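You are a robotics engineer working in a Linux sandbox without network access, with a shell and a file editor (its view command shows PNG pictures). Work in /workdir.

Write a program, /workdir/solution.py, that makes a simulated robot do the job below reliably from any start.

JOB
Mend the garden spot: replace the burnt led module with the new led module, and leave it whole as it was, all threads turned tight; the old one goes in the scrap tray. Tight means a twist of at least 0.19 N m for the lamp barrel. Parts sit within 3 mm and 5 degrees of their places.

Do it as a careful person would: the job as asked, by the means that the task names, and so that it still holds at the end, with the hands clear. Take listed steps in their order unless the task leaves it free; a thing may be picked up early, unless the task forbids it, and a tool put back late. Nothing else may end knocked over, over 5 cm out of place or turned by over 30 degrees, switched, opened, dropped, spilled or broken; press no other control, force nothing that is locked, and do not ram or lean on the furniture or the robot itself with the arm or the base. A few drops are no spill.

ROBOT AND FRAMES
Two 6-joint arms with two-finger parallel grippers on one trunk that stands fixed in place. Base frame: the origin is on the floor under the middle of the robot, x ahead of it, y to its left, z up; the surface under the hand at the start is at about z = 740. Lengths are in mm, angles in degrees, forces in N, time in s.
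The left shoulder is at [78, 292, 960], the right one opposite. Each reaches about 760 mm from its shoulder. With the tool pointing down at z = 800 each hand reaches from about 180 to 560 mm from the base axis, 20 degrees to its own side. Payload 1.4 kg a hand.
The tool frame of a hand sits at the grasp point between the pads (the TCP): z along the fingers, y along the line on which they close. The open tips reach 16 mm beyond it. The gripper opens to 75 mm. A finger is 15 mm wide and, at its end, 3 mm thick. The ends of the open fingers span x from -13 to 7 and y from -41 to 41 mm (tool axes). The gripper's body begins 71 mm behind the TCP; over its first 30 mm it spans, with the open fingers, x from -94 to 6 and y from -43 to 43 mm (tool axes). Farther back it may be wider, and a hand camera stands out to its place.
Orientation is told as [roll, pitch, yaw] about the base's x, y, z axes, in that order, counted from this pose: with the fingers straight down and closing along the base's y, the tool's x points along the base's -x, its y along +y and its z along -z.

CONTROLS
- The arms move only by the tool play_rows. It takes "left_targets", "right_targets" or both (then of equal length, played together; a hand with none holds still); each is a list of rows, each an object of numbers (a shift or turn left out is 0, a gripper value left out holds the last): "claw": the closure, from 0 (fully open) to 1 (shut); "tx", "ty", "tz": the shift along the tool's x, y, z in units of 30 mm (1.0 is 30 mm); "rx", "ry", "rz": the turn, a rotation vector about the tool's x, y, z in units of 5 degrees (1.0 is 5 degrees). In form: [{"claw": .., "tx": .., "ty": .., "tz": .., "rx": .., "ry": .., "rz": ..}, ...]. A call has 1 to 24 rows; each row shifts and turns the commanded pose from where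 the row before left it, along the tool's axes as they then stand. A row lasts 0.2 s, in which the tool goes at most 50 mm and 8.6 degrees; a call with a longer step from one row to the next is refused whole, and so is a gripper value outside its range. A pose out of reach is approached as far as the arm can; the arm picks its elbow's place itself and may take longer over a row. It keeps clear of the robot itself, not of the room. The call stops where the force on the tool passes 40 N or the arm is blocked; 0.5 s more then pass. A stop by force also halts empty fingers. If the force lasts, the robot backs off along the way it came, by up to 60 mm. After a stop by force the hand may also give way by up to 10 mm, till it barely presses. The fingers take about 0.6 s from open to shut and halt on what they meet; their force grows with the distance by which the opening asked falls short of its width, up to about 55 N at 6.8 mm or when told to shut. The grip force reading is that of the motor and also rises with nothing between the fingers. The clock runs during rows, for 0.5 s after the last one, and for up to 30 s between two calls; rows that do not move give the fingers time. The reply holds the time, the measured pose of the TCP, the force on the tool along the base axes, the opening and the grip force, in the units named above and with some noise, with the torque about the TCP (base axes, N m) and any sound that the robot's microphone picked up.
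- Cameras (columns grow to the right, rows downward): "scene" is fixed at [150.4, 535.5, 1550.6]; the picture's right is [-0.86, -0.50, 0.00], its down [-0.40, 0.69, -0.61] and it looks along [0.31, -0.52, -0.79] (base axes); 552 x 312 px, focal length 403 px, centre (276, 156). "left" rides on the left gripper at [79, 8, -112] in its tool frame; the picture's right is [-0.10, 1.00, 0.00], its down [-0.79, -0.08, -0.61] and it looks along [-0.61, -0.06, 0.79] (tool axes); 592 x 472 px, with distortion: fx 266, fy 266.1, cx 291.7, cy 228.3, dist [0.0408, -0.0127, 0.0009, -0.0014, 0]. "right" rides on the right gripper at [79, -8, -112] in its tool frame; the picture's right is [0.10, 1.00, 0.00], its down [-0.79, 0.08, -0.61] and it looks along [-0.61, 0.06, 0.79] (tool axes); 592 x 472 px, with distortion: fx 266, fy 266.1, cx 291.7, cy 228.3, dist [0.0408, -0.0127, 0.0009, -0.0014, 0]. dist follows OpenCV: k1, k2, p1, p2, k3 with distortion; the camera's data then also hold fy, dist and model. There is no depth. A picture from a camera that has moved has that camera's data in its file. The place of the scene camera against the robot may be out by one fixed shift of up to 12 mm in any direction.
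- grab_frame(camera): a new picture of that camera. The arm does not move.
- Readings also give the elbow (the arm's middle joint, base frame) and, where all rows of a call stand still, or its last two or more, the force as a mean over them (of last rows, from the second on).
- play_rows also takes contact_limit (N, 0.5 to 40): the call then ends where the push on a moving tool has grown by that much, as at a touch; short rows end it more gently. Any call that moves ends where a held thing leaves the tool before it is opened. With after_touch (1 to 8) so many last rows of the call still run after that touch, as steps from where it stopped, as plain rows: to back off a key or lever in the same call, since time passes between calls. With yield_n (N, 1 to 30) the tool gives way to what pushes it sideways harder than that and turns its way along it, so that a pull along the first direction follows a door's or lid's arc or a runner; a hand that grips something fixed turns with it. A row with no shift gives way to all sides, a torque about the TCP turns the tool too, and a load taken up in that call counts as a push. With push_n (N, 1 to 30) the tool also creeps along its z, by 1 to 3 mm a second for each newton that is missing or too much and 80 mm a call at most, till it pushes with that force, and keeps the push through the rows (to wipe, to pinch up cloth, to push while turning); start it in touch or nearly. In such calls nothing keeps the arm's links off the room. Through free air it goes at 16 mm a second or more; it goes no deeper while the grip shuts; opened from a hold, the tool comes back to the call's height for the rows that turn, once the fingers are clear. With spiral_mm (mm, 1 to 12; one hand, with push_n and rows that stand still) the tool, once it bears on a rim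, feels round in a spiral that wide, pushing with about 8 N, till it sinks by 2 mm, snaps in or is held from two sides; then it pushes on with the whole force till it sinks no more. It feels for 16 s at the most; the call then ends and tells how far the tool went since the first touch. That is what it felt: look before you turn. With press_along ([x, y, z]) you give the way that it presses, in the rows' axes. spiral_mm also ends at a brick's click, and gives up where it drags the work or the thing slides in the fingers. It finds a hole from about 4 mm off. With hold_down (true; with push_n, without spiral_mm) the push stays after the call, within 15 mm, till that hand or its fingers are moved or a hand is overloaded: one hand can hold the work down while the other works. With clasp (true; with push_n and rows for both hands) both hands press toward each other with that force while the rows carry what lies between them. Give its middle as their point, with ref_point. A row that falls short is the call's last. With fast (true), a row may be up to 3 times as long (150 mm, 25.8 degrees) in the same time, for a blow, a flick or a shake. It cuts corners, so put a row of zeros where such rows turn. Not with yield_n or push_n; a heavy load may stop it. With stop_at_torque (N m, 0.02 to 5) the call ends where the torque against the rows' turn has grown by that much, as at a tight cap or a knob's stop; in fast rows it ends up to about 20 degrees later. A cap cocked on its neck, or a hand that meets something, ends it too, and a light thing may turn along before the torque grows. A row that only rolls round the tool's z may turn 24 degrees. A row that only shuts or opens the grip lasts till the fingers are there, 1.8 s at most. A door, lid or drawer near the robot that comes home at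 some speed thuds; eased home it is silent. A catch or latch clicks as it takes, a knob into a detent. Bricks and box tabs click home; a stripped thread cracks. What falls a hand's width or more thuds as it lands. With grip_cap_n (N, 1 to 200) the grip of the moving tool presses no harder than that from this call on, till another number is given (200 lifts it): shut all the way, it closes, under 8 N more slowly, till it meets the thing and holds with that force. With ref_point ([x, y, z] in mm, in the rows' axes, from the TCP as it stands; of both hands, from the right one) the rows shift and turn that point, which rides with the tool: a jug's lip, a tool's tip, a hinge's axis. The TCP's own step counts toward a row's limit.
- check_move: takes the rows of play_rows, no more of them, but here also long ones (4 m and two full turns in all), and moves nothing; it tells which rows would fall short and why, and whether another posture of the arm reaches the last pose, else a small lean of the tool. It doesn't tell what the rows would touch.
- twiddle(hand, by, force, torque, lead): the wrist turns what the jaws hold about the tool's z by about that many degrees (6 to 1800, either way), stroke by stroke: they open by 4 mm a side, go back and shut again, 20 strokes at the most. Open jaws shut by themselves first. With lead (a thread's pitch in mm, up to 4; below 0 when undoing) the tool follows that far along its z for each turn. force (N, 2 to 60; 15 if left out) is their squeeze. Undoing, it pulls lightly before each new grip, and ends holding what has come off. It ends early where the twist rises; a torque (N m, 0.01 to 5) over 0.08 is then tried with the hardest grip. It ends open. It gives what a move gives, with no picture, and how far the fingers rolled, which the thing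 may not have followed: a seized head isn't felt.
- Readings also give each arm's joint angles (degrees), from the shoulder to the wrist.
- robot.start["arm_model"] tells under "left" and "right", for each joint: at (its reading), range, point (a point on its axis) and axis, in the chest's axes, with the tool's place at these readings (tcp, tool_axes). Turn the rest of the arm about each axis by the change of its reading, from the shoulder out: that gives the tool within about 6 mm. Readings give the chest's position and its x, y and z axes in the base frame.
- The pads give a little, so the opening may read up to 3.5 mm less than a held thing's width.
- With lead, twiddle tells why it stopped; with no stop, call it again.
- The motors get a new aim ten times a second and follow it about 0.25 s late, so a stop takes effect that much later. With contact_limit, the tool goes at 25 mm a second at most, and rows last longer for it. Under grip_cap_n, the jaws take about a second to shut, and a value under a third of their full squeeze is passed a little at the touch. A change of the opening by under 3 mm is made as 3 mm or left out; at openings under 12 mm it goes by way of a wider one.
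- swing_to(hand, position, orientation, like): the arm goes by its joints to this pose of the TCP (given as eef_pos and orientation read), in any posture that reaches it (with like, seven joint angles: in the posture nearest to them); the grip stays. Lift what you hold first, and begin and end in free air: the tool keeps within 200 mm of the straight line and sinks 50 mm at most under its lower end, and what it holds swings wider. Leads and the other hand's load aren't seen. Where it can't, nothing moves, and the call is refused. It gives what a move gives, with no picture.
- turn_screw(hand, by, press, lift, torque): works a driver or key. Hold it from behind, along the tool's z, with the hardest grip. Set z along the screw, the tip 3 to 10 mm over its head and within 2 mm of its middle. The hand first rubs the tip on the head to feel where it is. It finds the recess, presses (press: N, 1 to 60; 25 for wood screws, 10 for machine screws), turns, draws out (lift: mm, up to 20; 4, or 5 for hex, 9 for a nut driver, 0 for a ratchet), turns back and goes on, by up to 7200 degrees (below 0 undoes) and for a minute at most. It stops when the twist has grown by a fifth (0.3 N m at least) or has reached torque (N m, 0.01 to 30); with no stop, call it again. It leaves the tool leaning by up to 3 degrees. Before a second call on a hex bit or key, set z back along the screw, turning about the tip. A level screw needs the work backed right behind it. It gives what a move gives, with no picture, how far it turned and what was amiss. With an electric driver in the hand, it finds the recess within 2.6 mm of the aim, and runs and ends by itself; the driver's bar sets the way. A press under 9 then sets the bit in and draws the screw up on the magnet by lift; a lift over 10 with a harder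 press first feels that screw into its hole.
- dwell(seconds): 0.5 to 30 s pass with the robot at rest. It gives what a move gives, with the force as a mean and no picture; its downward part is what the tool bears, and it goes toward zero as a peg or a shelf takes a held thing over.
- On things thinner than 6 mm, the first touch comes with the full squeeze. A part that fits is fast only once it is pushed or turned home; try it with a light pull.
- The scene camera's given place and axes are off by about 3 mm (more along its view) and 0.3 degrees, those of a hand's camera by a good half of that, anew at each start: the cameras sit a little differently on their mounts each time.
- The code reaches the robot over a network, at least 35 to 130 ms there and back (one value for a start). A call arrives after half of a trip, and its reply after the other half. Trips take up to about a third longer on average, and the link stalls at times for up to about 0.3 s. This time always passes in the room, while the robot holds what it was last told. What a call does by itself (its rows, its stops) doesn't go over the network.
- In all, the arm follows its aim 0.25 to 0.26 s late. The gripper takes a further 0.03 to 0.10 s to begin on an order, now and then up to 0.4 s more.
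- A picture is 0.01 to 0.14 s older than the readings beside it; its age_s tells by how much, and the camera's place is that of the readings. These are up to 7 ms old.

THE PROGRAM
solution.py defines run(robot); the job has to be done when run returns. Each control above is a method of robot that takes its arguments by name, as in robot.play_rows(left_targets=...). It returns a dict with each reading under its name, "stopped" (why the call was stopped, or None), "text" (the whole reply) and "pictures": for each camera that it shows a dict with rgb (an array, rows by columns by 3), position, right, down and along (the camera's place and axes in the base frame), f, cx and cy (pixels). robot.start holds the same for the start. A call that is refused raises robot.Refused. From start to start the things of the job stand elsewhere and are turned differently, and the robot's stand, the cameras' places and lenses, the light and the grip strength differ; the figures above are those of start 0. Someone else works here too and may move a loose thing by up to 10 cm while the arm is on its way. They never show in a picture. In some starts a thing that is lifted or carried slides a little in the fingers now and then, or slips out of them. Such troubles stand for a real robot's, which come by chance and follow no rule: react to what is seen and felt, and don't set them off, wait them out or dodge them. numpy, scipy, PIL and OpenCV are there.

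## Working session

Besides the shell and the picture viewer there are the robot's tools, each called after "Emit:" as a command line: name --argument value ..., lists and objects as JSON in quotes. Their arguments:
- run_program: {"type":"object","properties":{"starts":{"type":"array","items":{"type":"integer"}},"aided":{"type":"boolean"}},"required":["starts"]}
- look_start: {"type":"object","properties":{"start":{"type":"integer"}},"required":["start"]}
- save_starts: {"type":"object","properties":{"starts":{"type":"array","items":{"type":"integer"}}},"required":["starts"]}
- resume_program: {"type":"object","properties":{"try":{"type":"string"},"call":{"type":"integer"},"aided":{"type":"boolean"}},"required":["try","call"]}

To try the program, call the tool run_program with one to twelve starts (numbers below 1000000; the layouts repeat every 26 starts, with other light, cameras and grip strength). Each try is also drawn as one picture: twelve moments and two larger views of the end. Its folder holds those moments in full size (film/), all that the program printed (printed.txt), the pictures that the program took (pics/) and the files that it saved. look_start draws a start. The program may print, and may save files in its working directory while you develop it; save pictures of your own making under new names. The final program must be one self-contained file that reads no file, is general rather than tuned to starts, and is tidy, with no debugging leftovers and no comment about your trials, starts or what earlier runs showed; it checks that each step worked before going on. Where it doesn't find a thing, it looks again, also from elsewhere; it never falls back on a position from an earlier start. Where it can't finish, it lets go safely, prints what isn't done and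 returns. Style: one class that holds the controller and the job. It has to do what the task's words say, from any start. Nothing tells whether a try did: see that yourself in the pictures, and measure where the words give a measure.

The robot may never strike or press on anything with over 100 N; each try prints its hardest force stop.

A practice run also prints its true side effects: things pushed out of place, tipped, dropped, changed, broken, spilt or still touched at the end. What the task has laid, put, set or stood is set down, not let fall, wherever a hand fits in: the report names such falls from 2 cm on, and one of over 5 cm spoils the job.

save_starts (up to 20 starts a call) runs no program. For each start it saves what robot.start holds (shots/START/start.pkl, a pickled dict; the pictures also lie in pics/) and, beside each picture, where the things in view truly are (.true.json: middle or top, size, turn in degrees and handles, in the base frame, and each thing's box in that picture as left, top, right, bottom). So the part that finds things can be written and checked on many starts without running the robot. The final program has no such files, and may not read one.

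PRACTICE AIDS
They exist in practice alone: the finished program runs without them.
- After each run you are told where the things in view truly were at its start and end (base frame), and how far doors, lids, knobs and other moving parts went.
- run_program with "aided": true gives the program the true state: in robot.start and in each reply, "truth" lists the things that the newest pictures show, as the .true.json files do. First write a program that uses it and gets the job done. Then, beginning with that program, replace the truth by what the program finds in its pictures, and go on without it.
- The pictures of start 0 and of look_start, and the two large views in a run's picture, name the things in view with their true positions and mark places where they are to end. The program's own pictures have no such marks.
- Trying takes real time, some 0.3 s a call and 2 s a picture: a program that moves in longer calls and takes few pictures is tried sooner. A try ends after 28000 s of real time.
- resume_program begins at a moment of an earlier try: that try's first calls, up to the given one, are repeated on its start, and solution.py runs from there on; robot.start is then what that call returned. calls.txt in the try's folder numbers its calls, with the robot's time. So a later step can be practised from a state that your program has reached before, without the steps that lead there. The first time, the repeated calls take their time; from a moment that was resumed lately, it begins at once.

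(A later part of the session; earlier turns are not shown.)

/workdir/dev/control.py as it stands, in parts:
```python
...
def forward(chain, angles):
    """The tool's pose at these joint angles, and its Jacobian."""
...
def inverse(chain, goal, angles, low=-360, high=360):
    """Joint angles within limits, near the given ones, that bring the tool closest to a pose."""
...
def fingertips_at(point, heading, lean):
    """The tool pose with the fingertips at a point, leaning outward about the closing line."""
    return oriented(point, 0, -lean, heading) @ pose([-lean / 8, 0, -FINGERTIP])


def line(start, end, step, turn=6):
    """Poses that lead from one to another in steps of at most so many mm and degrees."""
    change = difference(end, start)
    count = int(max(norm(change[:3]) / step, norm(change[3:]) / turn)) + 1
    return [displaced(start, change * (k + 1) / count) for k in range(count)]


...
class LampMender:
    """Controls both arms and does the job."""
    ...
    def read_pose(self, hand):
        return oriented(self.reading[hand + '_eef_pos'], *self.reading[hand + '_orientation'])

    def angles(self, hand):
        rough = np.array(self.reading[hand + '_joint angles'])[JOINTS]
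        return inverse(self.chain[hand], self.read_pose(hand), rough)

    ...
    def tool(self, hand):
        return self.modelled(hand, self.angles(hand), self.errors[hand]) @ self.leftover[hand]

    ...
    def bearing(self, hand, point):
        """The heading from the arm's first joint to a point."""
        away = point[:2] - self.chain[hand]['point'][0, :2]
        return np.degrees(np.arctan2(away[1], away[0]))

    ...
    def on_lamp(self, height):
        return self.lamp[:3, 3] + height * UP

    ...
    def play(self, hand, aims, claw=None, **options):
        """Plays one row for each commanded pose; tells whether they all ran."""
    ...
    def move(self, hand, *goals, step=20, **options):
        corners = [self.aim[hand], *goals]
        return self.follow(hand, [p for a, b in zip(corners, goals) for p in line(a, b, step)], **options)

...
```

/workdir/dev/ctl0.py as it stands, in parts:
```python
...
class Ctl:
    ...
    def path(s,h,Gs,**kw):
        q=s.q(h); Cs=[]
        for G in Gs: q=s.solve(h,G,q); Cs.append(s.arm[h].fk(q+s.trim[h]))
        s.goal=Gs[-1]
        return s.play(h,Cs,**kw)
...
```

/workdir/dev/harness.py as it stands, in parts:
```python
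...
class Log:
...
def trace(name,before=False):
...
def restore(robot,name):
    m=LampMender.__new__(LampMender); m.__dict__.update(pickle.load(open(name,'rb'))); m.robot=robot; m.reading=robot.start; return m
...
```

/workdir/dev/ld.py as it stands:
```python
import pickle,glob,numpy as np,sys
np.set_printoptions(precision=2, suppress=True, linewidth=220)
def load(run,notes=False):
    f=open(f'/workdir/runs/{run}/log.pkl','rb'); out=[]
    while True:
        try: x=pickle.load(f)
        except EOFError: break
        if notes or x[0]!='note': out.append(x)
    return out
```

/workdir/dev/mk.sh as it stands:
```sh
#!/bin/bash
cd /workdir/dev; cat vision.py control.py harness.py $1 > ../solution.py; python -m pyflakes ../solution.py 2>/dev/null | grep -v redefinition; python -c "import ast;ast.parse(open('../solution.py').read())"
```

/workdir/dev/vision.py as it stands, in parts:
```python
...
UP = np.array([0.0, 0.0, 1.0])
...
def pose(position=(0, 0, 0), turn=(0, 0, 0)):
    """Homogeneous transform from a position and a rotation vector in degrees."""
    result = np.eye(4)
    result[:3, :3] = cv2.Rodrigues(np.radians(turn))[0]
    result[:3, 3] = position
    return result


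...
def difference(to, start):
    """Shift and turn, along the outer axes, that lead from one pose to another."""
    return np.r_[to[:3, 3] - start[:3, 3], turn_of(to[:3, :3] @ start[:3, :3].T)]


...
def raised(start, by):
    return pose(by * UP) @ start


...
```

```bash
cd /workdir/dev; cat > g1.py <<'EOF'
from ld import *
exec(open('vision.py').read()); exec(open('control.py').read())
run=sys.argv[1]; lo,hi=map(int,sys.argv[2].split('-')); h=sys.argv[3] if len(sys.argv)>3 else 'left'
L=load(run)
class R: start=L[0][2]
m=LampMender(R); cmd=m.command[h]; q=m.angles(h)
for n,(name,kw,r) in enumerate(L):
    if n==0 or name=='grab_frame': continue
    m.reading=r
    for row in kw.get(h+'_targets',[]):
        cmd=cmd@pose([30*row.get(k,0) for k in('tx','ty','tz')],[5*row.get(k,0) for k in('rx','ry','rz')])
    if h+'_targets' in kw and (r['stopped'] or 'push_n' in kw): cmd=m.read_pose(h)
    a=m.angles(h); 
    if lo<=n<=hi:
        c=inverse(m.chain[h],cmd,a)
        print(n,name[:5],'cmd step',(c-c0).round(2),'moved',(a-a0).round(2),'lag',(c-a).round(2))
    if n>=lo-2: c0=inverse(m.chain[h],cmd,a); a0=a
print(forward(m.chain[h],a0)[1][:3].round(1))
EOF
python g1.py 024_start18 224-250
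```

```text
224 play_ cmd step [ 26.18  30.43 -67.94  38.02  -1.22  75.29] moved [ 26.28  28.93 -66.35  38.    -0.63  75.35] lag [-0.27  0.95 -1.6   1.   -0.48  0.72]
225 dwell cmd step [0. 0. 0. 0. 0. 0.] moved [0. 0. 0. 0. 0. 0.] lag [-0.27  0.95 -1.6   1.   -0.48  0.72]
227 play_ cmd step [-0.42 -0.43  2.51 -2.67 -1.08 -0.52] moved [-0.4   0.11  1.86 -2.4  -1.06 -0.1 ] lag [-0.29  0.41 -0.94  0.73 -0.5   0.31]
228 play_ cmd step [ 0.03 -0.38  1.22 -0.99 -0.13 -0.17] moved [ 0.1  -0.09  0.47 -0.52  0.08  0.11] lag [-0.37  0.12 -0.19  0.26 -0.7   0.03]
229 dwell cmd step [ 0.  0. -0.  0.  0. -0.] moved [ 0.    0.06 -0.11  0.05  0.    0.  ] lag [-0.37  0.06 -0.08  0.2  -0.7   0.03]
231 play_ cmd step [-0.1  -0.22  0.47 -0.27 -0.18 -0.22] moved [-0.05 -0.08  0.13 -0.09 -0.22 -0.04] lag [-0.42 -0.08  0.25  0.03 -0.66 -0.16]
232 play_ cmd step [-0.04 -0.22  0.46 -0.26 -0.05 -0.19] moved [-0.09  0.07 -0.28  0.21 -0.01 -0.09] lag [-0.36 -0.37  1.   -0.45 -0.71 -0.26]
233 play_ cmd step [ 0.01 -0.23  0.06 -0.35 -0.05 -0.15] moved [-0.14 -0.28  0.59 -0.38 -0.45 -0.1 ] lag [-0.22 -0.33  0.47 -0.41 -0.31 -0.31]
234 play_ cmd step [ 0.08 -0.09 -0.01 -0.16  0.17 -0.1 ] moved [ 0.19 -0.39  0.77 -0.88  0.03 -0.38] lag [-0.33 -0.02 -0.3   0.31 -0.17 -0.02]
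235 dwell cmd step [-0. -0.  0. -0. -0.  0.] moved [ 0.02 -0.12  0.19 -0.2   0.07  0.02] lag [-0.34  0.09 -0.49  0.5  -0.24 -0.04]
237 play_ cmd step [ 0.07  0.16 -0.38  0.54  0.14  0.07] moved [ 0.01 -0.03 -1.02  0.65 -0.02 -0.06] lag [-0.29  0.29  0.15  0.4  -0.08  0.09]
238 play_ cmd step [0.02 0.15 0.24 0.12 0.14 0.11] moved [ 0.02 -0.09  0.85 -0.27  0.05  0.09] lag [-0.29  0.53 -0.47  0.78  0.01  0.11]
239 play_ cmd step [ 0.01  0.22 -0.21  0.27  0.12  0.06] moved [-0.05  0.06  0.3   0.17 -0.05  0.02] lag [-0.23  0.69 -0.97  0.88  0.18  0.16]
240 play_ cmd step [ 0.03  0.2  -0.37  0.19  0.14  0.06] moved [-0.01  0.06 -0.26 -0.01  0.04 -0.1 ] lag [-0.19  0.82 -1.08  1.08  0.29  0.31]
241 dwell cmd step [0. 0. 0. 0. 0. 0.] moved [0. 0. 0. 0. 0. 0.] lag [-0.19  0.82 -1.08  1.08  0.29  0.31]
243 play_ cmd step [-0.05  0.42 -0.41  0.33  0.04 -0.02] moved [-0.    0.4  -0.68  0.37  0.03  0.09] lag [-0.23  0.84 -0.81  1.04  0.29  0.21]
244 play_ cmd step [-0.    0.07  0.05  0.06  0.06 -0.  ] moved [-0.05 -0.03  0.47 -0.   -0.09 -0.08] lag [-0.18  0.94 -1.24  1.11  0.44  0.28]
245 play_ cmd step [ 0.02  0.1  -0.21  0.08  0.11  0.04] moved [ 0.18  0.58 -1.38  0.6   0.36  0.06] lag [-0.34  0.46 -0.07  0.59  0.19  0.26]
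246 play_ cmd step [-0.06 -0.22  0.55 -0.26 -0.07  0.01] moved [-0.05  0.04  1.02 -0.12 -0.04 -0.01] lag [-0.35  0.2  -0.55  0.45  0.16  0.27]
247 dwell cmd step [-0. -0.  0. -0. -0.  0.] moved [-0.02 -0.13  0.25 -0.22 -0.03 -0.01] lag [-0.33  0.33 -0.8   0.66  0.19  0.28]
249 play_ cmd step [ 0.04 -0.11 -0.08 -0.32  0.41  0.14] moved [ 0.1   0.17 -0.99  0.17  0.44  0.01] lag [-0.39  0.05  0.11  0.17  0.16  0.4 ]
250 play_ cmd step [-0.    0.25  2.24 -2.49 -0.   -0.  ] moved [-0.08 -0.17  2.09 -1.99 -0.12  0.03] lag [-0.31  0.47  0.25 -0.33  0.28  0.37]
[[ 0.5  0.7 -3.4 -4.1 -0.5  0. ]
 [-3.6  0.1 -0.6 -0.7  2.9 -0.8]
 [ 0.  -3.2 -5.  -0.7 -0.1  0. ]]
```

```bash
cd /workdir/dev; ls ../runs/024_start18/*.pkl; cat > x7.py <<'EOF'
def run(robot):
    robot=Log(robot); m=restore(robot,'/workdir/runs/024_start18/c256.pkl'); h='left'
    m.move(h,raised(m.tool(h),30)); m.reading=robot.dwell(seconds=2)
    def show(tag):
        a=m.angles(h); c=inverse(m.chain[h],m.command[h],a)
        print('%-10s t=%.1f'%(tag,m.reading['clock']),'lag',(c-a).round(2),'pos',difference(m.read_pose(h),m.command[h])[:3].round(1),m.reading[h+'_contact_force'])
    show('start')
    for step in (-1,-1,-1,-1,-1,-1,1,1,1,1,1,1):
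        m.play(h,[raised(m.command[h],step)]); show('step %d'%step)
        m.reading=robot.dwell(seconds=0.5); show('  dwell')
        m.play(h,[m.command[h]]*2); show('  zero')
    for step in (-3,-3,-3,-3):
        m.play(h,line(m.command[h],raised(m.command[h],step),0.6)); show('slow %d'%step)
        m.reading=robot.dwell(seconds=0.5); show('  dwell')
EOF
./mk.sh x7.py
```

```text
../runs/024_start18/c107.pkl
../runs/024_start18/c137.pkl
../runs/024_start18/c168.pkl
../runs/024_start18/c203.pkl
../runs/024_start18/c256.pkl
../runs/024_start18/c299.pkl
../runs/024_start18/c342.pkl
../runs/024_start18/c45.pkl
../runs/024_start18/log.pkl
```

Emit:
resume_program --try "024_start18" --call 256 --aided true

```text
start 18: the program ran to its end; ended at 441 s after 46 calls; force stops 0; side effects: none; picture: runs/026_start18/film.png
truly, at the start (base frame, mm): led module middle [376.0, 218.0, 751.0], turned -84.0 degrees; honeycomb louvre middle [410.0, -57.0, 852.0], turned -90.0 degrees; lamp barrel middle [410.0, -57.0, 827.0], turned -90.0 degrees; scrap tray top [356.0, -374.0, 744.0], turned -96.0 degrees; spares tray middle [376.0, 218.0, 747.0], turned -84.0 degrees; scrap tray middle [356.0, -374.0, 754.0], turned -96.0 degrees; leaflet middle [651.0, 19.0, 873.0], turned -87.0 degrees
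truly, at the end (base frame, mm): led module middle [410.0, -57.0, 807.0], turned -35.0 degrees; beam reflector middle [404.0, 84.0, 759.0], turned -75.0 degrees; daylight lens middle [404.0, 83.0, 782.0], turned -76.0 degrees; honeycomb louvre middle [404.0, 84.0, 792.0], turned -76.0 degrees; lamp barrel middle [310.0, 13.0, 775.0], turned -45.0 degrees; burnt led module middle [354.0, -379.0, 751.0], turned -141.0 degrees; scrap tray top [356.0, -374.0, 744.0], turned -96.0 degrees; leaflet middle [651.0, 19.0, 873.0], turned -87.0 degrees; scrap tray middle [356.0, -374.0, 754.0], turned -96.0 degrees; spares tray middle [376.0, 218.0, 747.0], turned -84.0 degrees
.0, -0.5]
  dwell    t=413.6 lag [ 0.33 -2.14  3.46 -1.84  0.1   0.16] pos [ 3.3  0.6 -2.8] [0.1, -0.1, -0.8]
  zero     t=414.6 lag [ 0.33 -2.19  3.59 -1.91  0.1   0.16] pos [ 3.4  0.6 -2.7] [0.1, -0.3, -0.2]
step 1     t=415.4 lag [ 0.39 -2.1   3.82 -1.64  0.17  0.18] pos [ 5.2 -0.5 -0.8] [-2.2, 1.4, -0.6]
  dwell    t=416.5 lag [ 0.39 -2.02  3.69 -1.59  0.17  0.18] pos [ 5.1 -0.4 -0.7] [-0.8, 0.4, 0.1]
  zero     t=417.5 lag [ 0.39 -2.03  3.73 -1.62  0.17  0.18] pos [ 5.1 -0.4 -0.6] [-1.5, 1.1, -1.0]
step 1     t=418.2 lag [ 0.36 -1.94  3.76 -1.61  0.1   0.15] pos [ 5.2 -0.6  0.2] [-1.7, 1.3, -0.6]
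  dwell    t=419.3 lag [ 0.36 -1.85  3.58 -1.53  0.1   0.15] pos [ 5.1 -0.5  0.2] [-2.5, 0.1, 0.0]
  zero     t=420.4 lag [ 0.36 -1.86  3.62 -1.56  0.1   0.15] pos [ 5.1 -0.5  0.3] [-1.5, 1.7, -0.7]
step 1     t=421.4 lag [ 0.35 -1.95  4.13 -1.47  0.14  0.21] pos [ 6.4 -1.9  1.8] [-2.7, 1.6, -0.6]
  dwell    t=422.5 lag [ 0.37 -1.74  3.71 -1.17  0.17  0.22] pos [ 6.5 -1.9  1.8] [-3.0, 2.2, -0.9]
  zero     t=423.5 lag [ 0.37 -1.74  3.71 -1.17  0.17  0.22] pos [ 6.5 -1.9  1.8] [-2.3, 1.3, -0.8]
step 1     t=424.3 lag [ 0.3  -1.97  4.15 -0.52  0.09  0.11] pos [ 9.2 -4.7  1.8] [-2.8, 1.8, -0.7]
  dwell    t=425.3 lag [ 0.29 -2.01  4.24 -0.56  0.09  0.11] pos [ 9.2 -4.8  1.8] [-3.1, 2.0, -0.2]
  zero     t=426.4 lag [ 0.29 -2.    4.19 -0.52  0.09  0.11] pos [ 9.2 -4.8  1.7] [-3.3, 2.7, 0.2]
step 1     t=427.1 lag [ 0.23 -2.27  4.71 -0.37  0.11  0.12] pos [10.3 -6.5  1.8] [-3.9, 3.0, -1.0]
  dwell    t=428.2 lag [ 0.23 -2.37  4.91 -0.46  0.11  0.12] pos [10.4 -6.6  1.8] [-3.4, 2.5, -0.2]
  zero     t=429.2 lag [ 0.23 -2.37  4.91 -0.46  0.11  0.12] pos [10.4 -6.6  1.8] [-3.1, 2.0, -0.5]
slow -3    t=431.0 lag [ 0.3  -2.41  4.94 -1.18  0.11  0.13] pos [ 8.8 -4.4  1.5] [0.8, -1.7, 0.1]
  dwell    t=432.1 lag [ 0.31 -2.36  4.81 -1.11  0.11  0.14] pos [ 8.8 -4.3  1.4] [0.1, 0.4, 0.3]
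slow -3    t=433.9 lag [ 0.24 -2.48  4.09 -2.13  0.1   0.17] pos [ 3.2 -0.3 -2.9] [2.2, -2.4, -0.7]
  dwell    t=435.0 lag [ 0.24 -2.48  4.09 -2.13  0.1   0.17] pos [ 3.2 -0.3 -2.9] [3.4, -3.1, 0.1]
slow -3    t=436.8 lag [ 0.17 -2.86  5.71 -3.05  0.08  0.08] pos [ 4.  -1.8  1. ] [1.3, -0.6, 0.9]
  dwell    t=437.8 lag [ 0.17 -2.85  5.67 -3.02  0.08  0.08] pos [ 4.  -1.8  0.9] [0.3, -0.9, -0.5]
slow -3    t=439.6 lag [ 0.21 -2.9   5.06 -2.9   0.14  0.15] pos [ 2.9 -0.6 -2.1] [3.8, -3.0, 0.0]
  dwell    t=440.7 lag [ 0.2  -2.65  4.59 -2.46  0.1   0.13] pos [ 3.3 -0.9 -2.1] [3.7, -2.8, 0.3]
```

```bash
cd /workdir/dev; ls ../runs/025_start4/*.pkl | xargs -n1 basename | tr '\n' ' '; grep SAVED ../runs/025_start4/trace.txt | tr '\n' ' '; head -22 ../runs/026_start18/printed.txt | cut -c1-130
```

```text
c119.pkl c144.pkl c191.pkl c225.pkl c281.pkl c320.pkl c43.pkl c93.pkl log.pkl SAVED c43.pkl at 43 SAVED c93.pkl at 93 SAVED c119.pkl at 119 SAVED c144.pkl at 144 SAVED c191.pkl at 191 SAVED c225.pkl at 225 SAVED c281.pkl at 281 SAVED c320.pkl at 320 start      t=394.3 lag [ 0.25 -2.48  5.05 -0.31  0.16  0.13] pos [11.2 -7.2  1.6] [-2.2, 1.7, -1.1]
step -1    t=395.1 lag [ 0.27 -2.65  5.61 -0.67  0.07  0.16] pos [11.7 -7.   2.5] [-3.6, 2.8, -0.3]
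  dwell    t=396.1 lag [ 0.26 -2.54  5.35 -0.43  0.1   0.15] pos [11.8 -7.3  2.4] [-2.6, 2.4, 0.5]
  zero     t=397.4 lag [ 0.26 -2.54  5.35 -0.43  0.1   0.15] pos [11.8 -7.3  2.4] [-2.5, 2.1, -0.5]
step -1    t=398.1 lag [ 0.28 -2.56  4.27 -1.19  0.08  0.15] pos [ 6.7 -2.8 -2.8] [2.8, -1.9, 0.8]
  dwell    t=399.2 lag [ 0.28 -2.48  4.17 -1.16  0.08  0.15] pos [ 6.6 -2.7 -2.6] [2.8, -2.1, 0.1]
  zero     t=400.2 lag [ 0.28 -2.48  4.17 -1.16  0.08  0.15] pos [ 6.6 -2.7 -2.6] [2.9, -2.2, 0.5]
step -1    t=401.0 lag [ 0.26 -2.52  4.42 -1.38  0.08  0.14] pos [ 6.5 -2.8 -1.8] [0.9, -0.2, -0.7]
  dwell    t=402.1 lag [ 0.27 -2.58  4.56 -1.46  0.08  0.14] pos [ 6.6 -2.8 -1.7] [0.6, -0.6, -0.8]
  zero     t=403.1 lag [ 0.27 -2.58  4.56 -1.46  0.08  0.14] pos [ 6.6 -2.8 -1.7] [1.2, -1.0, -0.6]
step -1    t=403.9 lag [ 0.3  -2.04  3.34 -1.82  0.1   0.14] pos [ 3.   0.6 -2.5] [2.9, -3.5, 0.4]
  dwell    t=405.0 lag [ 0.3  -2.    3.29 -1.8   0.1   0.13] pos [ 2.9  0.6 -2.4] [3.4, -2.6, 0.8]
  zero     t=406.0 lag [ 0.3  -2.    3.29 -1.8   0.1   0.13] pos [ 2.9  0.6 -2.4] [2.7, -2.1, -0.6]
step -1    t=406.8 lag [ 0.36 -2.11  4.12 -2.03  0.14  0.16] pos [ 4.7 -0.3  0.4] [-1.5, 1.8, -0.1]
  dwell    t=407.9 lag [ 0.39 -2.05  4.32 -1.87  0.15  0.16] pos [ 5.9 -1.1  1.8] [-1.4, 2.5, -0.2]
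  zero     t=408.9 lag [ 0.39 -2.05  4.32 -1.87  0.15  0.16] pos [ 5.9 -1.1  1.8] [-2.5, 1.9, -0.4]
step -1    t=409.7 lag [ 0.34 -2.26  3.8  -2.19  0.17  0.18] pos [ 3.   0.8 -2.2] [2.7, -3.5, -0.2]
  dwell    t=410.7 lag [ 0.31 -2.15  3.62 -1.99  0.1   0.14] pos [ 3.2  0.5 -2.2] [2.5, -2.2, 0.1]
  zero     t=411.7 lag [ 0.31 -2.16  3.66 -2.02  0.1   0.14] pos [ 3.2  0.5 -2.1] [2.7, -2.4, 0.0]
step 1     t=412.5 lag [ 0.33 -2.12  3.38 -1.78  0.1   0.16] pos [ 3.3  0.6 -3. ] [1.3, -1.0, -0.5]
  dwell    t=413.6 lag [ 0.33 -2.14  3.46 -1.84  0.1   0.16] pos [ 3.3  0.6 -2.8] [0.1, -0.1, -0.8]
  zero     t=414.6 lag [ 0.33 -2.19  3.59 -1.91  0.1   0.16] pos [ 3.4  0.6 -2.7] [0.1, -0.3, -0.2]
```

```bash
cd /workdir/runs; for r in 024_start0 024_start18 025_start{1,2,4,7,9,11,12,24}; do f=$r/trace.txt; [ -f $f ] || f=$r/printed.txt; echo == $r; awk '/^> put_on \(optics/{g=1} g&&/^> lower_onto/{f=1} /^> put_on \(barrel/{f=0;g=0} f' $f | grep "measure\|FEEL\|felt\|#.*play" | tail -n +2 | tail -7 | cut -c1-140; done
```

```text
== 024_start0
   measure optics [-1.8  1.8 69.4]/0.3 162 0.93 [-0.2 -0.1  0.  -0.1  0.2  0. ]
   measure optics [ 0.7  0.8 69.4]/0.1 161 0.95 [ 0.  0. -0. -0. -0. -0.]
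   measure optics [ 1.6  0.3 67.8]/0.2 164 0.93 [-0. -0.  0.  0. -0. -0.]
   measure optics [ 0.3  0.4 69.2]/0.0 171 0.94 [-0.1 -0.   0.  -0.   0.   0. ]
   measure optics [-1.3  0.2 61.2]/0.4 156 0.94 [ 0.   0.1  0.   0.1 -0.   0. ]
   measure optics [-1.2  0.2 60.7]/0.6 103 0.97 [ 0.   0.1 -0.5 -0.1  0.4 -0. ]
== 024_start18
   measure optics [-1.2  0.6 68.5]/0.5 147 0.94 [ 0.1  0.1  0.   0.1 -0.1 -0. ]
   measure optics [-0.1 -1.  70.2]/0.2 144 0.9 [-0.1 -0.1 -0.  -0.   0.1  0. ]
   measure optics [-0.6 -0.2 68.2]/0.2 152 0.93 [ 0.1  0.1  0.   0.1 -0.1 -0. ]
   measure optics [ 0.2 -0.2 62.1]/0.2 145 0.94 [-0.4 -0.3 -0.2 -0.2  0.3 -0. ]
   measure optics [ 0.8  0.3 61.2]/0.8 109 0.99 [ 0.6  0.4 -1.   0.7  0.5 -0. ]
== 025_start1
   measure optics [ 0.   2.6 70.6]/0.6 151 0.93 [ 0.   0.   0.2 -0.1 -0.1 -0. ]
   measure optics [ 0.6 -0.3 69.6]/0.1 148 0.93 [-0.  -0.  -0.1  0.   0.1 -0. ]
      #280 play_rows [] stopped in row 5 (left hand): the force on the tool changed by as much as was asked; the c
   measure optics [-0.8  0.4 61. ]/0.5 141 0.93 [-0.1 -0.1 -0.   0.   0.2  0. ]
   measure optics [-0.6  0.1 60.3]/0.8 110 0.98 [ 0.2 -0.3 -0.7  0.1  0.3  0. ]
== 025_start2
   measure optics [-0.6  2.3 67. ]/0.7 168 0.96 [-0.  0.  0.  0. -0. -0.]
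   measure optics [-0.2  1.8 68.1]/0.4 171 0.96 [-0.1  0.1  0.   0.1  0.  -0. ]
   measure optics [ 0.4  1.2 69.7]/0.0 159 0.94 [ 0.2 -0.1 -0.1 -0.1 -0.1  0. ]
   measure optics [-0.1 -1.1 69.6]/0.1 153 0.89 [-0.  -0.1 -0.  -0.1  0.  -0. ]
   measure optics [-0.2 -0.9 61.4]/0.5 161 0.96 [ 0.2 -0.2 -0.1 -0.2 -0.1  0. ]
   measure optics [-0.8 -0.8 61.1]/0.9 119 1.0 [-0.6  0.1 -0.3  0.4  1.1 -0. ]
== 025_start4
   measure optics [-1.9 -1.3 70. ]/0.8 149 0.88 [-0.1  0.   0.1 -0.1  0.1 -0. ]
   measure optics [ 0.5 -0.9 69.5]/0.2 142 0.88 [-0.   0.  -0.   0.   0.1 -0. ]
   measure optics [-1.1  1.6 68.8]/0.2 144 0.88 [ 0.1 -0.   0.  -0.1 -0.1 -0. ]
   measure optics [ 2.7 -0.7 73. ]/0.5 140 0.85 [-0.   0.  -0.1  0.1  0.   0. ]
   measure optics [-1.3  1.3 61.8]/0.6 136 0.81 [-0.1  0.2  0.1  0.1  0.1  0. ]
   measure optics [-1.   1.1 61.4]/0.8 114 1.0 [ 0.3 -0.2 -0.5  0.   0.1  0. ]
== 025_start7
   measure optics [ 0.5 -0.3 70.2]/0.6 145 0.91 [-0.  0.  0.  0.  0.  0.]
   measure optics [ 0.6 -0.5 63.7]/0.3 152 0.95 [ 0. -0. -0. -0. -0. -0.]
    FEEL t=415 [ 0.8 -0.8 91.2]/0.6 yaw -42.6 F [-0.5, 0.6, 0.8] T [0.02, -0.02, 0.04] 41.4 22.5
      #276 play_rows ['the left tool went since the first touch: [-0.5, 0.1, -0.4]'] 
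    felt t=434 [ 0.6 -0.1 87.6]/0.3 yaw -42.8 F [1.4, -0.4, 9.6] T [0.11, 0.11, 0.0] 41.4 21.7
   measure optics [-0.1 -0.1 61.7]/0.5 127 0.93 [-0.   0.   0.7 -0.1 -0.1  0. ]
   measure optics [-0.2 -0.  61.8]/1.0 111 0.99 [-0.   0.1  0.1  0.3  0.5  0. ]
== 025_start9
   measure optics [-1.3  1.3 68.1]/0.3 152 0.94 [ 0.1 -0.2 -0.  -0.2 -0.2  0. ]
   measure optics [ 1.   0.2 70.2]/0.2 148 0.93 [-0.1  0.2  0.1  0.2  0.1  0. ]
   measure optics [-1.4 -0.3 69. ]/0.3 157 0.93 [-0.1 -0.   0.  -0.   0.   0. ]
   measure optics [-0.7 -0.8 69.9]/0.2 152 0.93 [-0.   0.  -0.   0.1  0.  -0. ]
   measure optics [ 0.7 -0.8 61.2]/0.5 150 0.93 [ 0.3 -0.3 -0.1 -0.2 -0.3 -0. ]
   measure optics [ 1.  -1.1 59.9]/0.5 105 0.95 [ 0.4 -0.3 -1.3 -0.2  0.6 -0. ]
== 025_start11
   measure optics [-1.   1.6 70.6]/0.6 160 0.95 [ 0.  -0.   0.  -0.  -0.1 -0. ]
   measure optics [ 0.1  0.8 69.1]/0.2 164 0.96 [-0.  0.  0.  0.  0.  0.]
      #269 play_rows [] stopped in row 5 (left hand): the force on the tool changed by as much as was asked; the c
   measure optics [ 0.7 -0.1 61.6]/0.2 149 0.94 [ 0.1 -0.2  0.1 -0.3 -0.   0. ]
   measure optics [ 1.  -0.2 60.8]/0.4 104 0.97 [ 0.2 -0.1 -0.8  0.4  0.2 -0. ]
== 025_start12
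   measure optics [-1.   1.2 70.7]/0.7 162 0.91 [ 0.  -0.1 -0.  -0.   0.   0. ]
   measure optics [ 0.6 -0.3 68. ]/0.1 164 0.92 [-0.1  0.1  0.   0.1  0.1 -0. ]
   measure optics [ 1.   0.1 61.2]/0.3 172 0.98 [ 0.4 -0.4 -0.2 -0.2 -0.3  0. ]
   measure optics [ 1.3  0.3 59.8]/0.3 126 1.0 [ 0.3  0.1 -1.4  0.5  0.  -0. ]
== 025_start24
   measure optics [-1.5  0.5 69.8]/0.3 158 0.95 [-0.  -0.   0.  -0.   0.1  0. ]
   measure optics [ 0.9 -0.7 69.2]/0.1 152 0.94 [ 0.  0.  0.  0. -0. -0.]
   measure optics [ 0.   0.5 68.5]/0.3 162 0.96 [ 0. -0. -0.  0. -0.  0.]
   measure optics [ 0.7 -0.3 61.6]/0.6 156 0.97 [ 0.1 -0.3 -0.1 -0.3 -0.1 -0. ]
   measure optics [ 1.5 -0.4 60.5]/1.1 96 0.96 [ 0.8 -0.2 -1.1  0.2 -0.6  0. ]
```

```bash
cd /workdir/dev; cat > g2.py <<'EOF'
# held-part slides and moved things
import re,sys,glob,os,numpy as np
for d in sorted(sum([glob.glob('/workdir/runs/%s*'%a) for a in sys.argv[1:]],[])):
    f=d+'/trace.txt' if os.path.exists(d+'/trace.txt') else d+'/printed.txt'
    ctx=''; out=[]; first=False
    for l in open(f):
        if l.startswith('> '): ctx=l.split()[1]
        m=re.match(r'\s+measure (.*?) (None|\[.*\]/[\d.]+) (\d+) ([\d.]+) \[(.*)\]',l)
        if m and ctx in('lift','set_down','lower_onto_lamp'):
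            c=np.array(m.group(5).split(),float)
            if m.group(2)=='None' or np.linalg.norm(c[:3])>1.5 or np.linalg.norm(c[3:])>2: out.append('  %s %s'%(ctx,l.strip()[8:]))
        if m and ctx=='grip' and (m.group(2)=='None'): out.append('  %s %s'%(ctx,l.strip()[8:]))
        if 'left the tool' in l or 'thud' in l: out.append('  '+ctx+l.strip()[:150])
    print(os.path.basename(d)); print('\n'.join(out))
EOF
python g2.py 024 025 | cut -c1-130
```

```text
024_start0
  lift optics [ 1.6 -2.  93.3]/0.6 162 0.91 [-0.8 -1.1  1.  -0.3  0.3 -0. ]
  lower_onto_lamp barrel [-0.1 -0.  57.4]/2.5 149 0.83 [ 1.1 -0.4 -0.  -0.8 -1.9  0. ]
024_start18
  set_down burnt led [ -60.9 -324.5   23.9]/0.3 75 0.89 [-1.   0.3  1.4  0.3  0.1 -0. ]
  lower_onto_lamp new led [-3.4  1.6 66.3]/0.9 46 0.94 [-1.3 -0.7  1.7 -0.2  0.4  0. ]
025_start1
  lift optics [ 0.5  1.  87.1]/0.7 146 0.94 [-0.2 -0.2  1.5  0.7  0.9 -0. ]
  grip#187 play_rows [] stopped in row 2 (right hand): the held thing left the tool; the commanded pose is now the
025_start11
  grip barrel None 5 0.04 [-1.3 -2.  -0.2  0.1  0.   0. ]
  lower_onto_lamp barrel None 57 0.36 [ 1.2 -1.8 -1.3 -1.9 -2.4  0. ]
  lower_onto_lamp barrel [-0.2 -0.  56.5]/0.6 126 0.82 [ 1.7 -0.7  1.9 -0.5 -1.8 -0. ]
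025_start12
  lift optics [-0.8  0.5 86.4]/0.7 181 0.95 [ 0.1 -0.2  1.5 -0.   0.8 -0. ]
  lower_onto_lamp barrel [ 0.2 -0.2 56.2]/0.4 131 0.77 [-5.2  3.8  2.   3.7  5.3 -0. ]
025_start2
  lift optics [-0.4  0.3 86.5]/0.4 177 0.95 [ 0.5 -0.3  1.7  0.4  0.   0. ]
  lift new led [ 29.7 298.2  21.5]/1.0 53 0.93 [ 3.2  0.2  1.5  0.2 -0.4 -0. ]
  lower_onto_lamp barrel [-0.1  0.1 56.3]/0.1 151 0.86 [-2.5  1.1  2.2  1.3  3.2 -0. ]
025_start24
  lift burnt led [ 0.   0.4 76.2]/0.8 67 0.83 [ 0.1 -0.5  2.5  0.7  0.7 -0. ]
  set_down burnt led [   3.6 -182.4   25.8]/1.1 67 0.8 [-0.9 -0.4  1.3  0.1  0.2 -0. ]
  lower_onto_lamp barrel None 60 0.37 [ 1.6 -2.1 -1.7 -1.9 -2.1 -0. ]
  lower_onto_lamp barrel None 74 0.48 [-0.9  0.6  2.2 -2.5 -3.4 -0. ]
  lower_onto_lamp barrel [-0.3 -0.3 57.9]/3.6 112 0.7 [ 3.3 -0.7 -0.  -1.1 -4.4  0. ]
025_start4
  lift optics [ 0.8 -0.1 88.3]/0.6 153 0.87 [0.1 0.  1.6 0.8 0.5 0. ]
  lower_onto_lamp barrel [  4.5  -0.7 127.9]/0.7 126 0.75 [ 0.1  0.2 -2.   0.1 -0.1  0. ]
025_start7
  lift barrel [  0.5  -0.9 134.5]/0.5 114 0.69 [ 0.3 -0.4  1.7  0.4  0.3 -0. ]
  lift optics [ 1.1 -0.  90.1]/0.7 148 0.94 [ 0.4 -0.3  2.1 -0.1  0.6 -0. ]
025_start9
  lift optics [ 0.1 -0.7 87.3]/0.5 152 0.9 [ 0.9 -0.5  2.1  0.5  0.6 -0. ]
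  lower_onto_lamp barrel [  1.7  -1.  117.9]/1.2 117 0.79 [ 1.3  0.8 -0.1  1.  -1.5  0. ]
  lower_onto_lamp barrel [-0.1 -0.3 56.1]/0.4 132 0.84 [-1.6 -0.1  3.8 -0.2  2.5 -0. ]
```

```bash
cd /workdir/dev; python - <<'EOF'
from ld import *
import cv2
L=load('025_start4')
ims=[]
for n in (198,202,206,172):
    while L[n][0]!='grab_frame': n+=1
    p=list(L[n][2]['pictures'].values())[0]['rgb']; ims.append(cv2.resize(p[170:310,220:360],None,fx=3.2,fy=3.2,interpolation=cv2.INTER_CUBIC))
cv2.imwrite('../pics/z.png',np.vstack([np.hstack(ims[:2]),np.hstack(ims[2:])])[...,::-1])
EOF
```

```text
(no output)
```

View /workdir/pics/z.png

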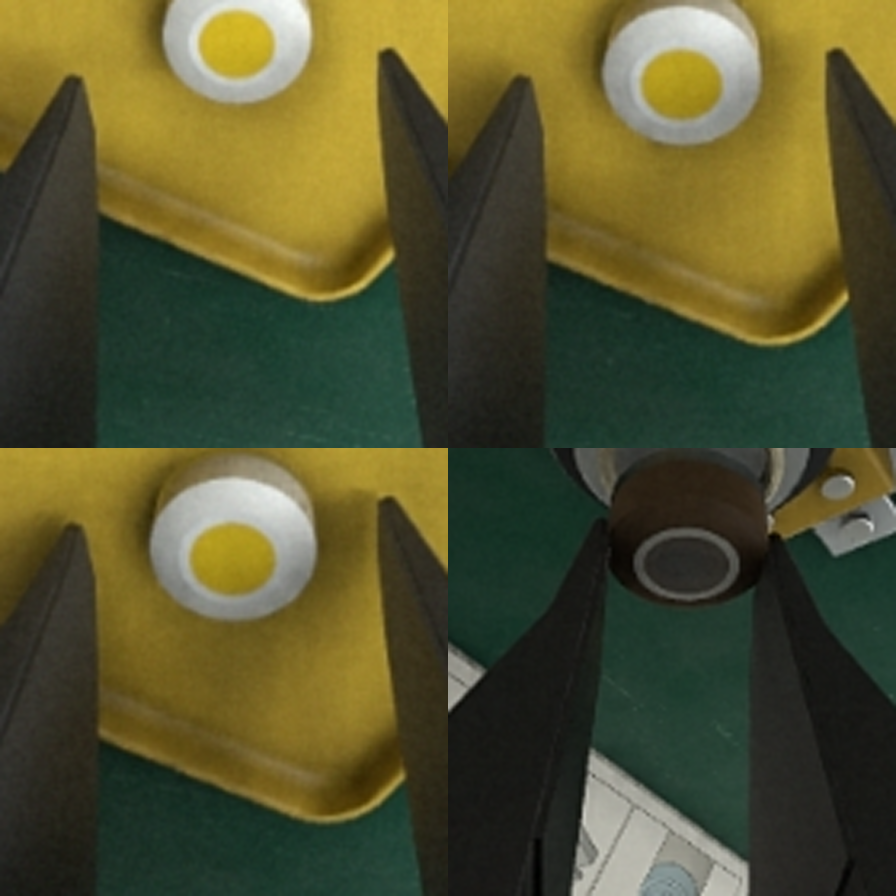

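```bash
cd /workdir/dev; cat > x7.py <<'EOF'
def run(robot):
    robot=Log(robot); m=restore(robot,'/workdir/runs/025_start4/c225.pkl'); h='left'
    c=m.on_lamp(0); b=m.bearing(h,c)
    for lean,height in ((0,130),(15,130),(30,130)):
        goal=fingertips_at(c+height*UP,b,lean)
        m.move(h,raised(goal,5),raised(goal,5)); m.reading=robot.dwell(seconds=1)
        print('lean',lean,'angles',m.angles(h).round(0))
        R=pose(turn=[0,0,b])[:3,:3]
        for step,n,rows in ((-1,8,1),(-4,6,2),(8,4,1),(-6,6,6)):
            P=[]
            for k in range(n):
                m.play(h,line(m.command[h],raised(m.command[h],step),abs(step)/rows+0.01)); P.append(difference(m.read_pose(h),m.command[h])[:3]@R)
            P=np.array(P); print(step,rows,'rad',P[:,0].round(1),'tan',P[:,1].round(1),'z',P[:,2].round(1))
EOF
./mk.sh x7.py; python - <<'EOF'
from ld import *
L=load('025_start4'); print([t for t in L[-2][2]['truth'] if 'barrel' in t['name']])
EOF
```

```text
[{'name': 'lamp barrel', 'centre': [410.0, 93.0, 827.0], 'size': [54.0, 54.0, 70.0], 'yaw': -44.0, 'tilt': 0, 'foot_top_z': [792.0, 862.0]}]
```

Emit:
resume_program --try "025_start4" --call 225 --aided true

```text
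start 4: the program ran to its end; ended at 456 s after 78 calls; force stops 0; side effects: none; picture: runs/027_start4/film.png
truly, at the start (base frame, mm): led module middle [341.0, 381.0, 751.0], turned -104.0 degrees; honeycomb louvre middle [410.0, 93.0, 852.0], turned -90.0 degrees; lamp barrel middle [410.0, 93.0, 827.0], turned -90.0 degrees; scrap tray top [525.0, -193.0, 744.0], turned -104.0 degrees; spares tray middle [341.0, 381.0, 747.0], turned -104.0 degrees; leaflet middle [656.0, 177.0, 873.0], turned -92.0 degrees; scrap tray middle [525.0, -193.0, 754.0], turned -104.0 degrees
truly, at the end (base frame, mm): led module middle [410.0, 93.0, 807.0], turned -151.0 degrees; beam reflector middle [292.0, 46.0, 759.0], turned -107.0 degrees; daylight lens middle [292.0, 46.0, 782.0], turned -107.0 degrees; honeycomb louvre middle [292.0, 45.0, 792.0], turned -107.0 degrees; lamp barrel middle [310.0, 153.0, 775.0], turned 33.0 degrees; burnt led module middle [525.0, -196.0, 751.0], turned -126.0 degrees; scrap tray top [525.0, -193.0, 744.0], turned -104.0 degrees; leaflet middle [656.0, 177.0, 873.0], turned -92.0 degrees; spares tray middle [341.0, 381.0, 747.0], turned -104.0 degrees; scrap tray middle [525.0, -193.0, 754.0], turned -104.0 degrees
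lean 0 angles [32. 46. 61. 75. 93. -1.]
-1 1 rad [2.8 0.5 0.5 0.5 0.8 0.5 0.4 0.7] tan [-5.1 -4.5 -4.3 -3.5 -3.7 -3.5 -3.7 -3.8] z [-1.2 -2.1 -1.3 -0.3 -0.1 -0.8 -0.8  0. ]
-4 2 rad [0.9 1.4 2.2 2.4 1.5 2.6] tan [-3.5 -3.5 -3.4 -3.2 -3.5 -4.1] z [0.2 1.8 1.5 1.5 1.2 0.7]
8 1 rad [5.8 5.1 4.7 4.7] tan [-3.6 -4.4 -3.6 -3.6] z [-2.5 -4.3 -5.5 -4.1]
-6 6 rad [ 0.2  1.8 -0.2  0.8  0.9  1.2] tan [-3.4 -4.3 -4.3 -4.8 -4.9 -4.7] z [-2.   0.3 -0.8  1.3  1.7  1.6]
lean 15 angles [32. 29. 88. 50. 94. -0.]
-1 1 rad [-0.8 -0.2 -0.4 -0.6 -0.4 -0.   0.7  0.5] tan [-4.  -4.1 -4.5 -5.  -5.5 -5.4 -6.1 -5.5] z [-1.9 -1.1 -0.4 -0.3 -0.2  0.4  1.   0.8]
-4 2 rad [-0.1  0.5 -0.4  0.   0.2  0.1] tan [-5.6 -5.7 -5.6 -4.7 -4.9 -5. ] z [1.1 1.3 2.4 1.1 1.  1.4]
8 1 rad [2.4 3.1 2.9 2. ] tan [-4.6 -4.  -4.4 -4.5] z [-2.9 -3.2 -2.4 -2.2]
-6 6 rad [ 0.3  0.4 -0.8  0.4  0.7  1.6] tan [-4.9 -5.4 -5.5 -5.1 -4.5 -5.4] z [1.8 2.2 0.9 1.  2.5 2.1]
lean 30 angles [ 33.  17. 109.  27.  95.   0.]
-1 1 rad [-1.1 -0.5 -0.3  0.1 -0.1  0.5  0.8  0.4] tan [-5.1 -5.2 -4.7 -4.5 -5.  -5.4 -5.5 -5.5] z [-1.7 -0.8  0.2  0.7  0.9  1.4  1.4  1.1]
-4 2 rad [0.1 0.6 0.5 0.9 1.3 2.1] tan [-6.  -6.2 -5.9 -5.7 -4.7 -4.3] z [ 1.3  0.2 -0.9  0.9  0.  -0.7]
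8 1 rad [4.1 4.6 5.7 4.4] tan [-4.6 -3.8 -5.1 -4.6] z [-3.7 -3.1 -1.5 -2.4]
-6 6 rad [1.6 0.5 0.2 0.9 0.6 1.3] tan [-5.2 -5.3 -5.1 -4.8 -5.1 -6. ] z [ 0.5 -0.5 -1.1 -0.6 -1.1 -1.7]
```

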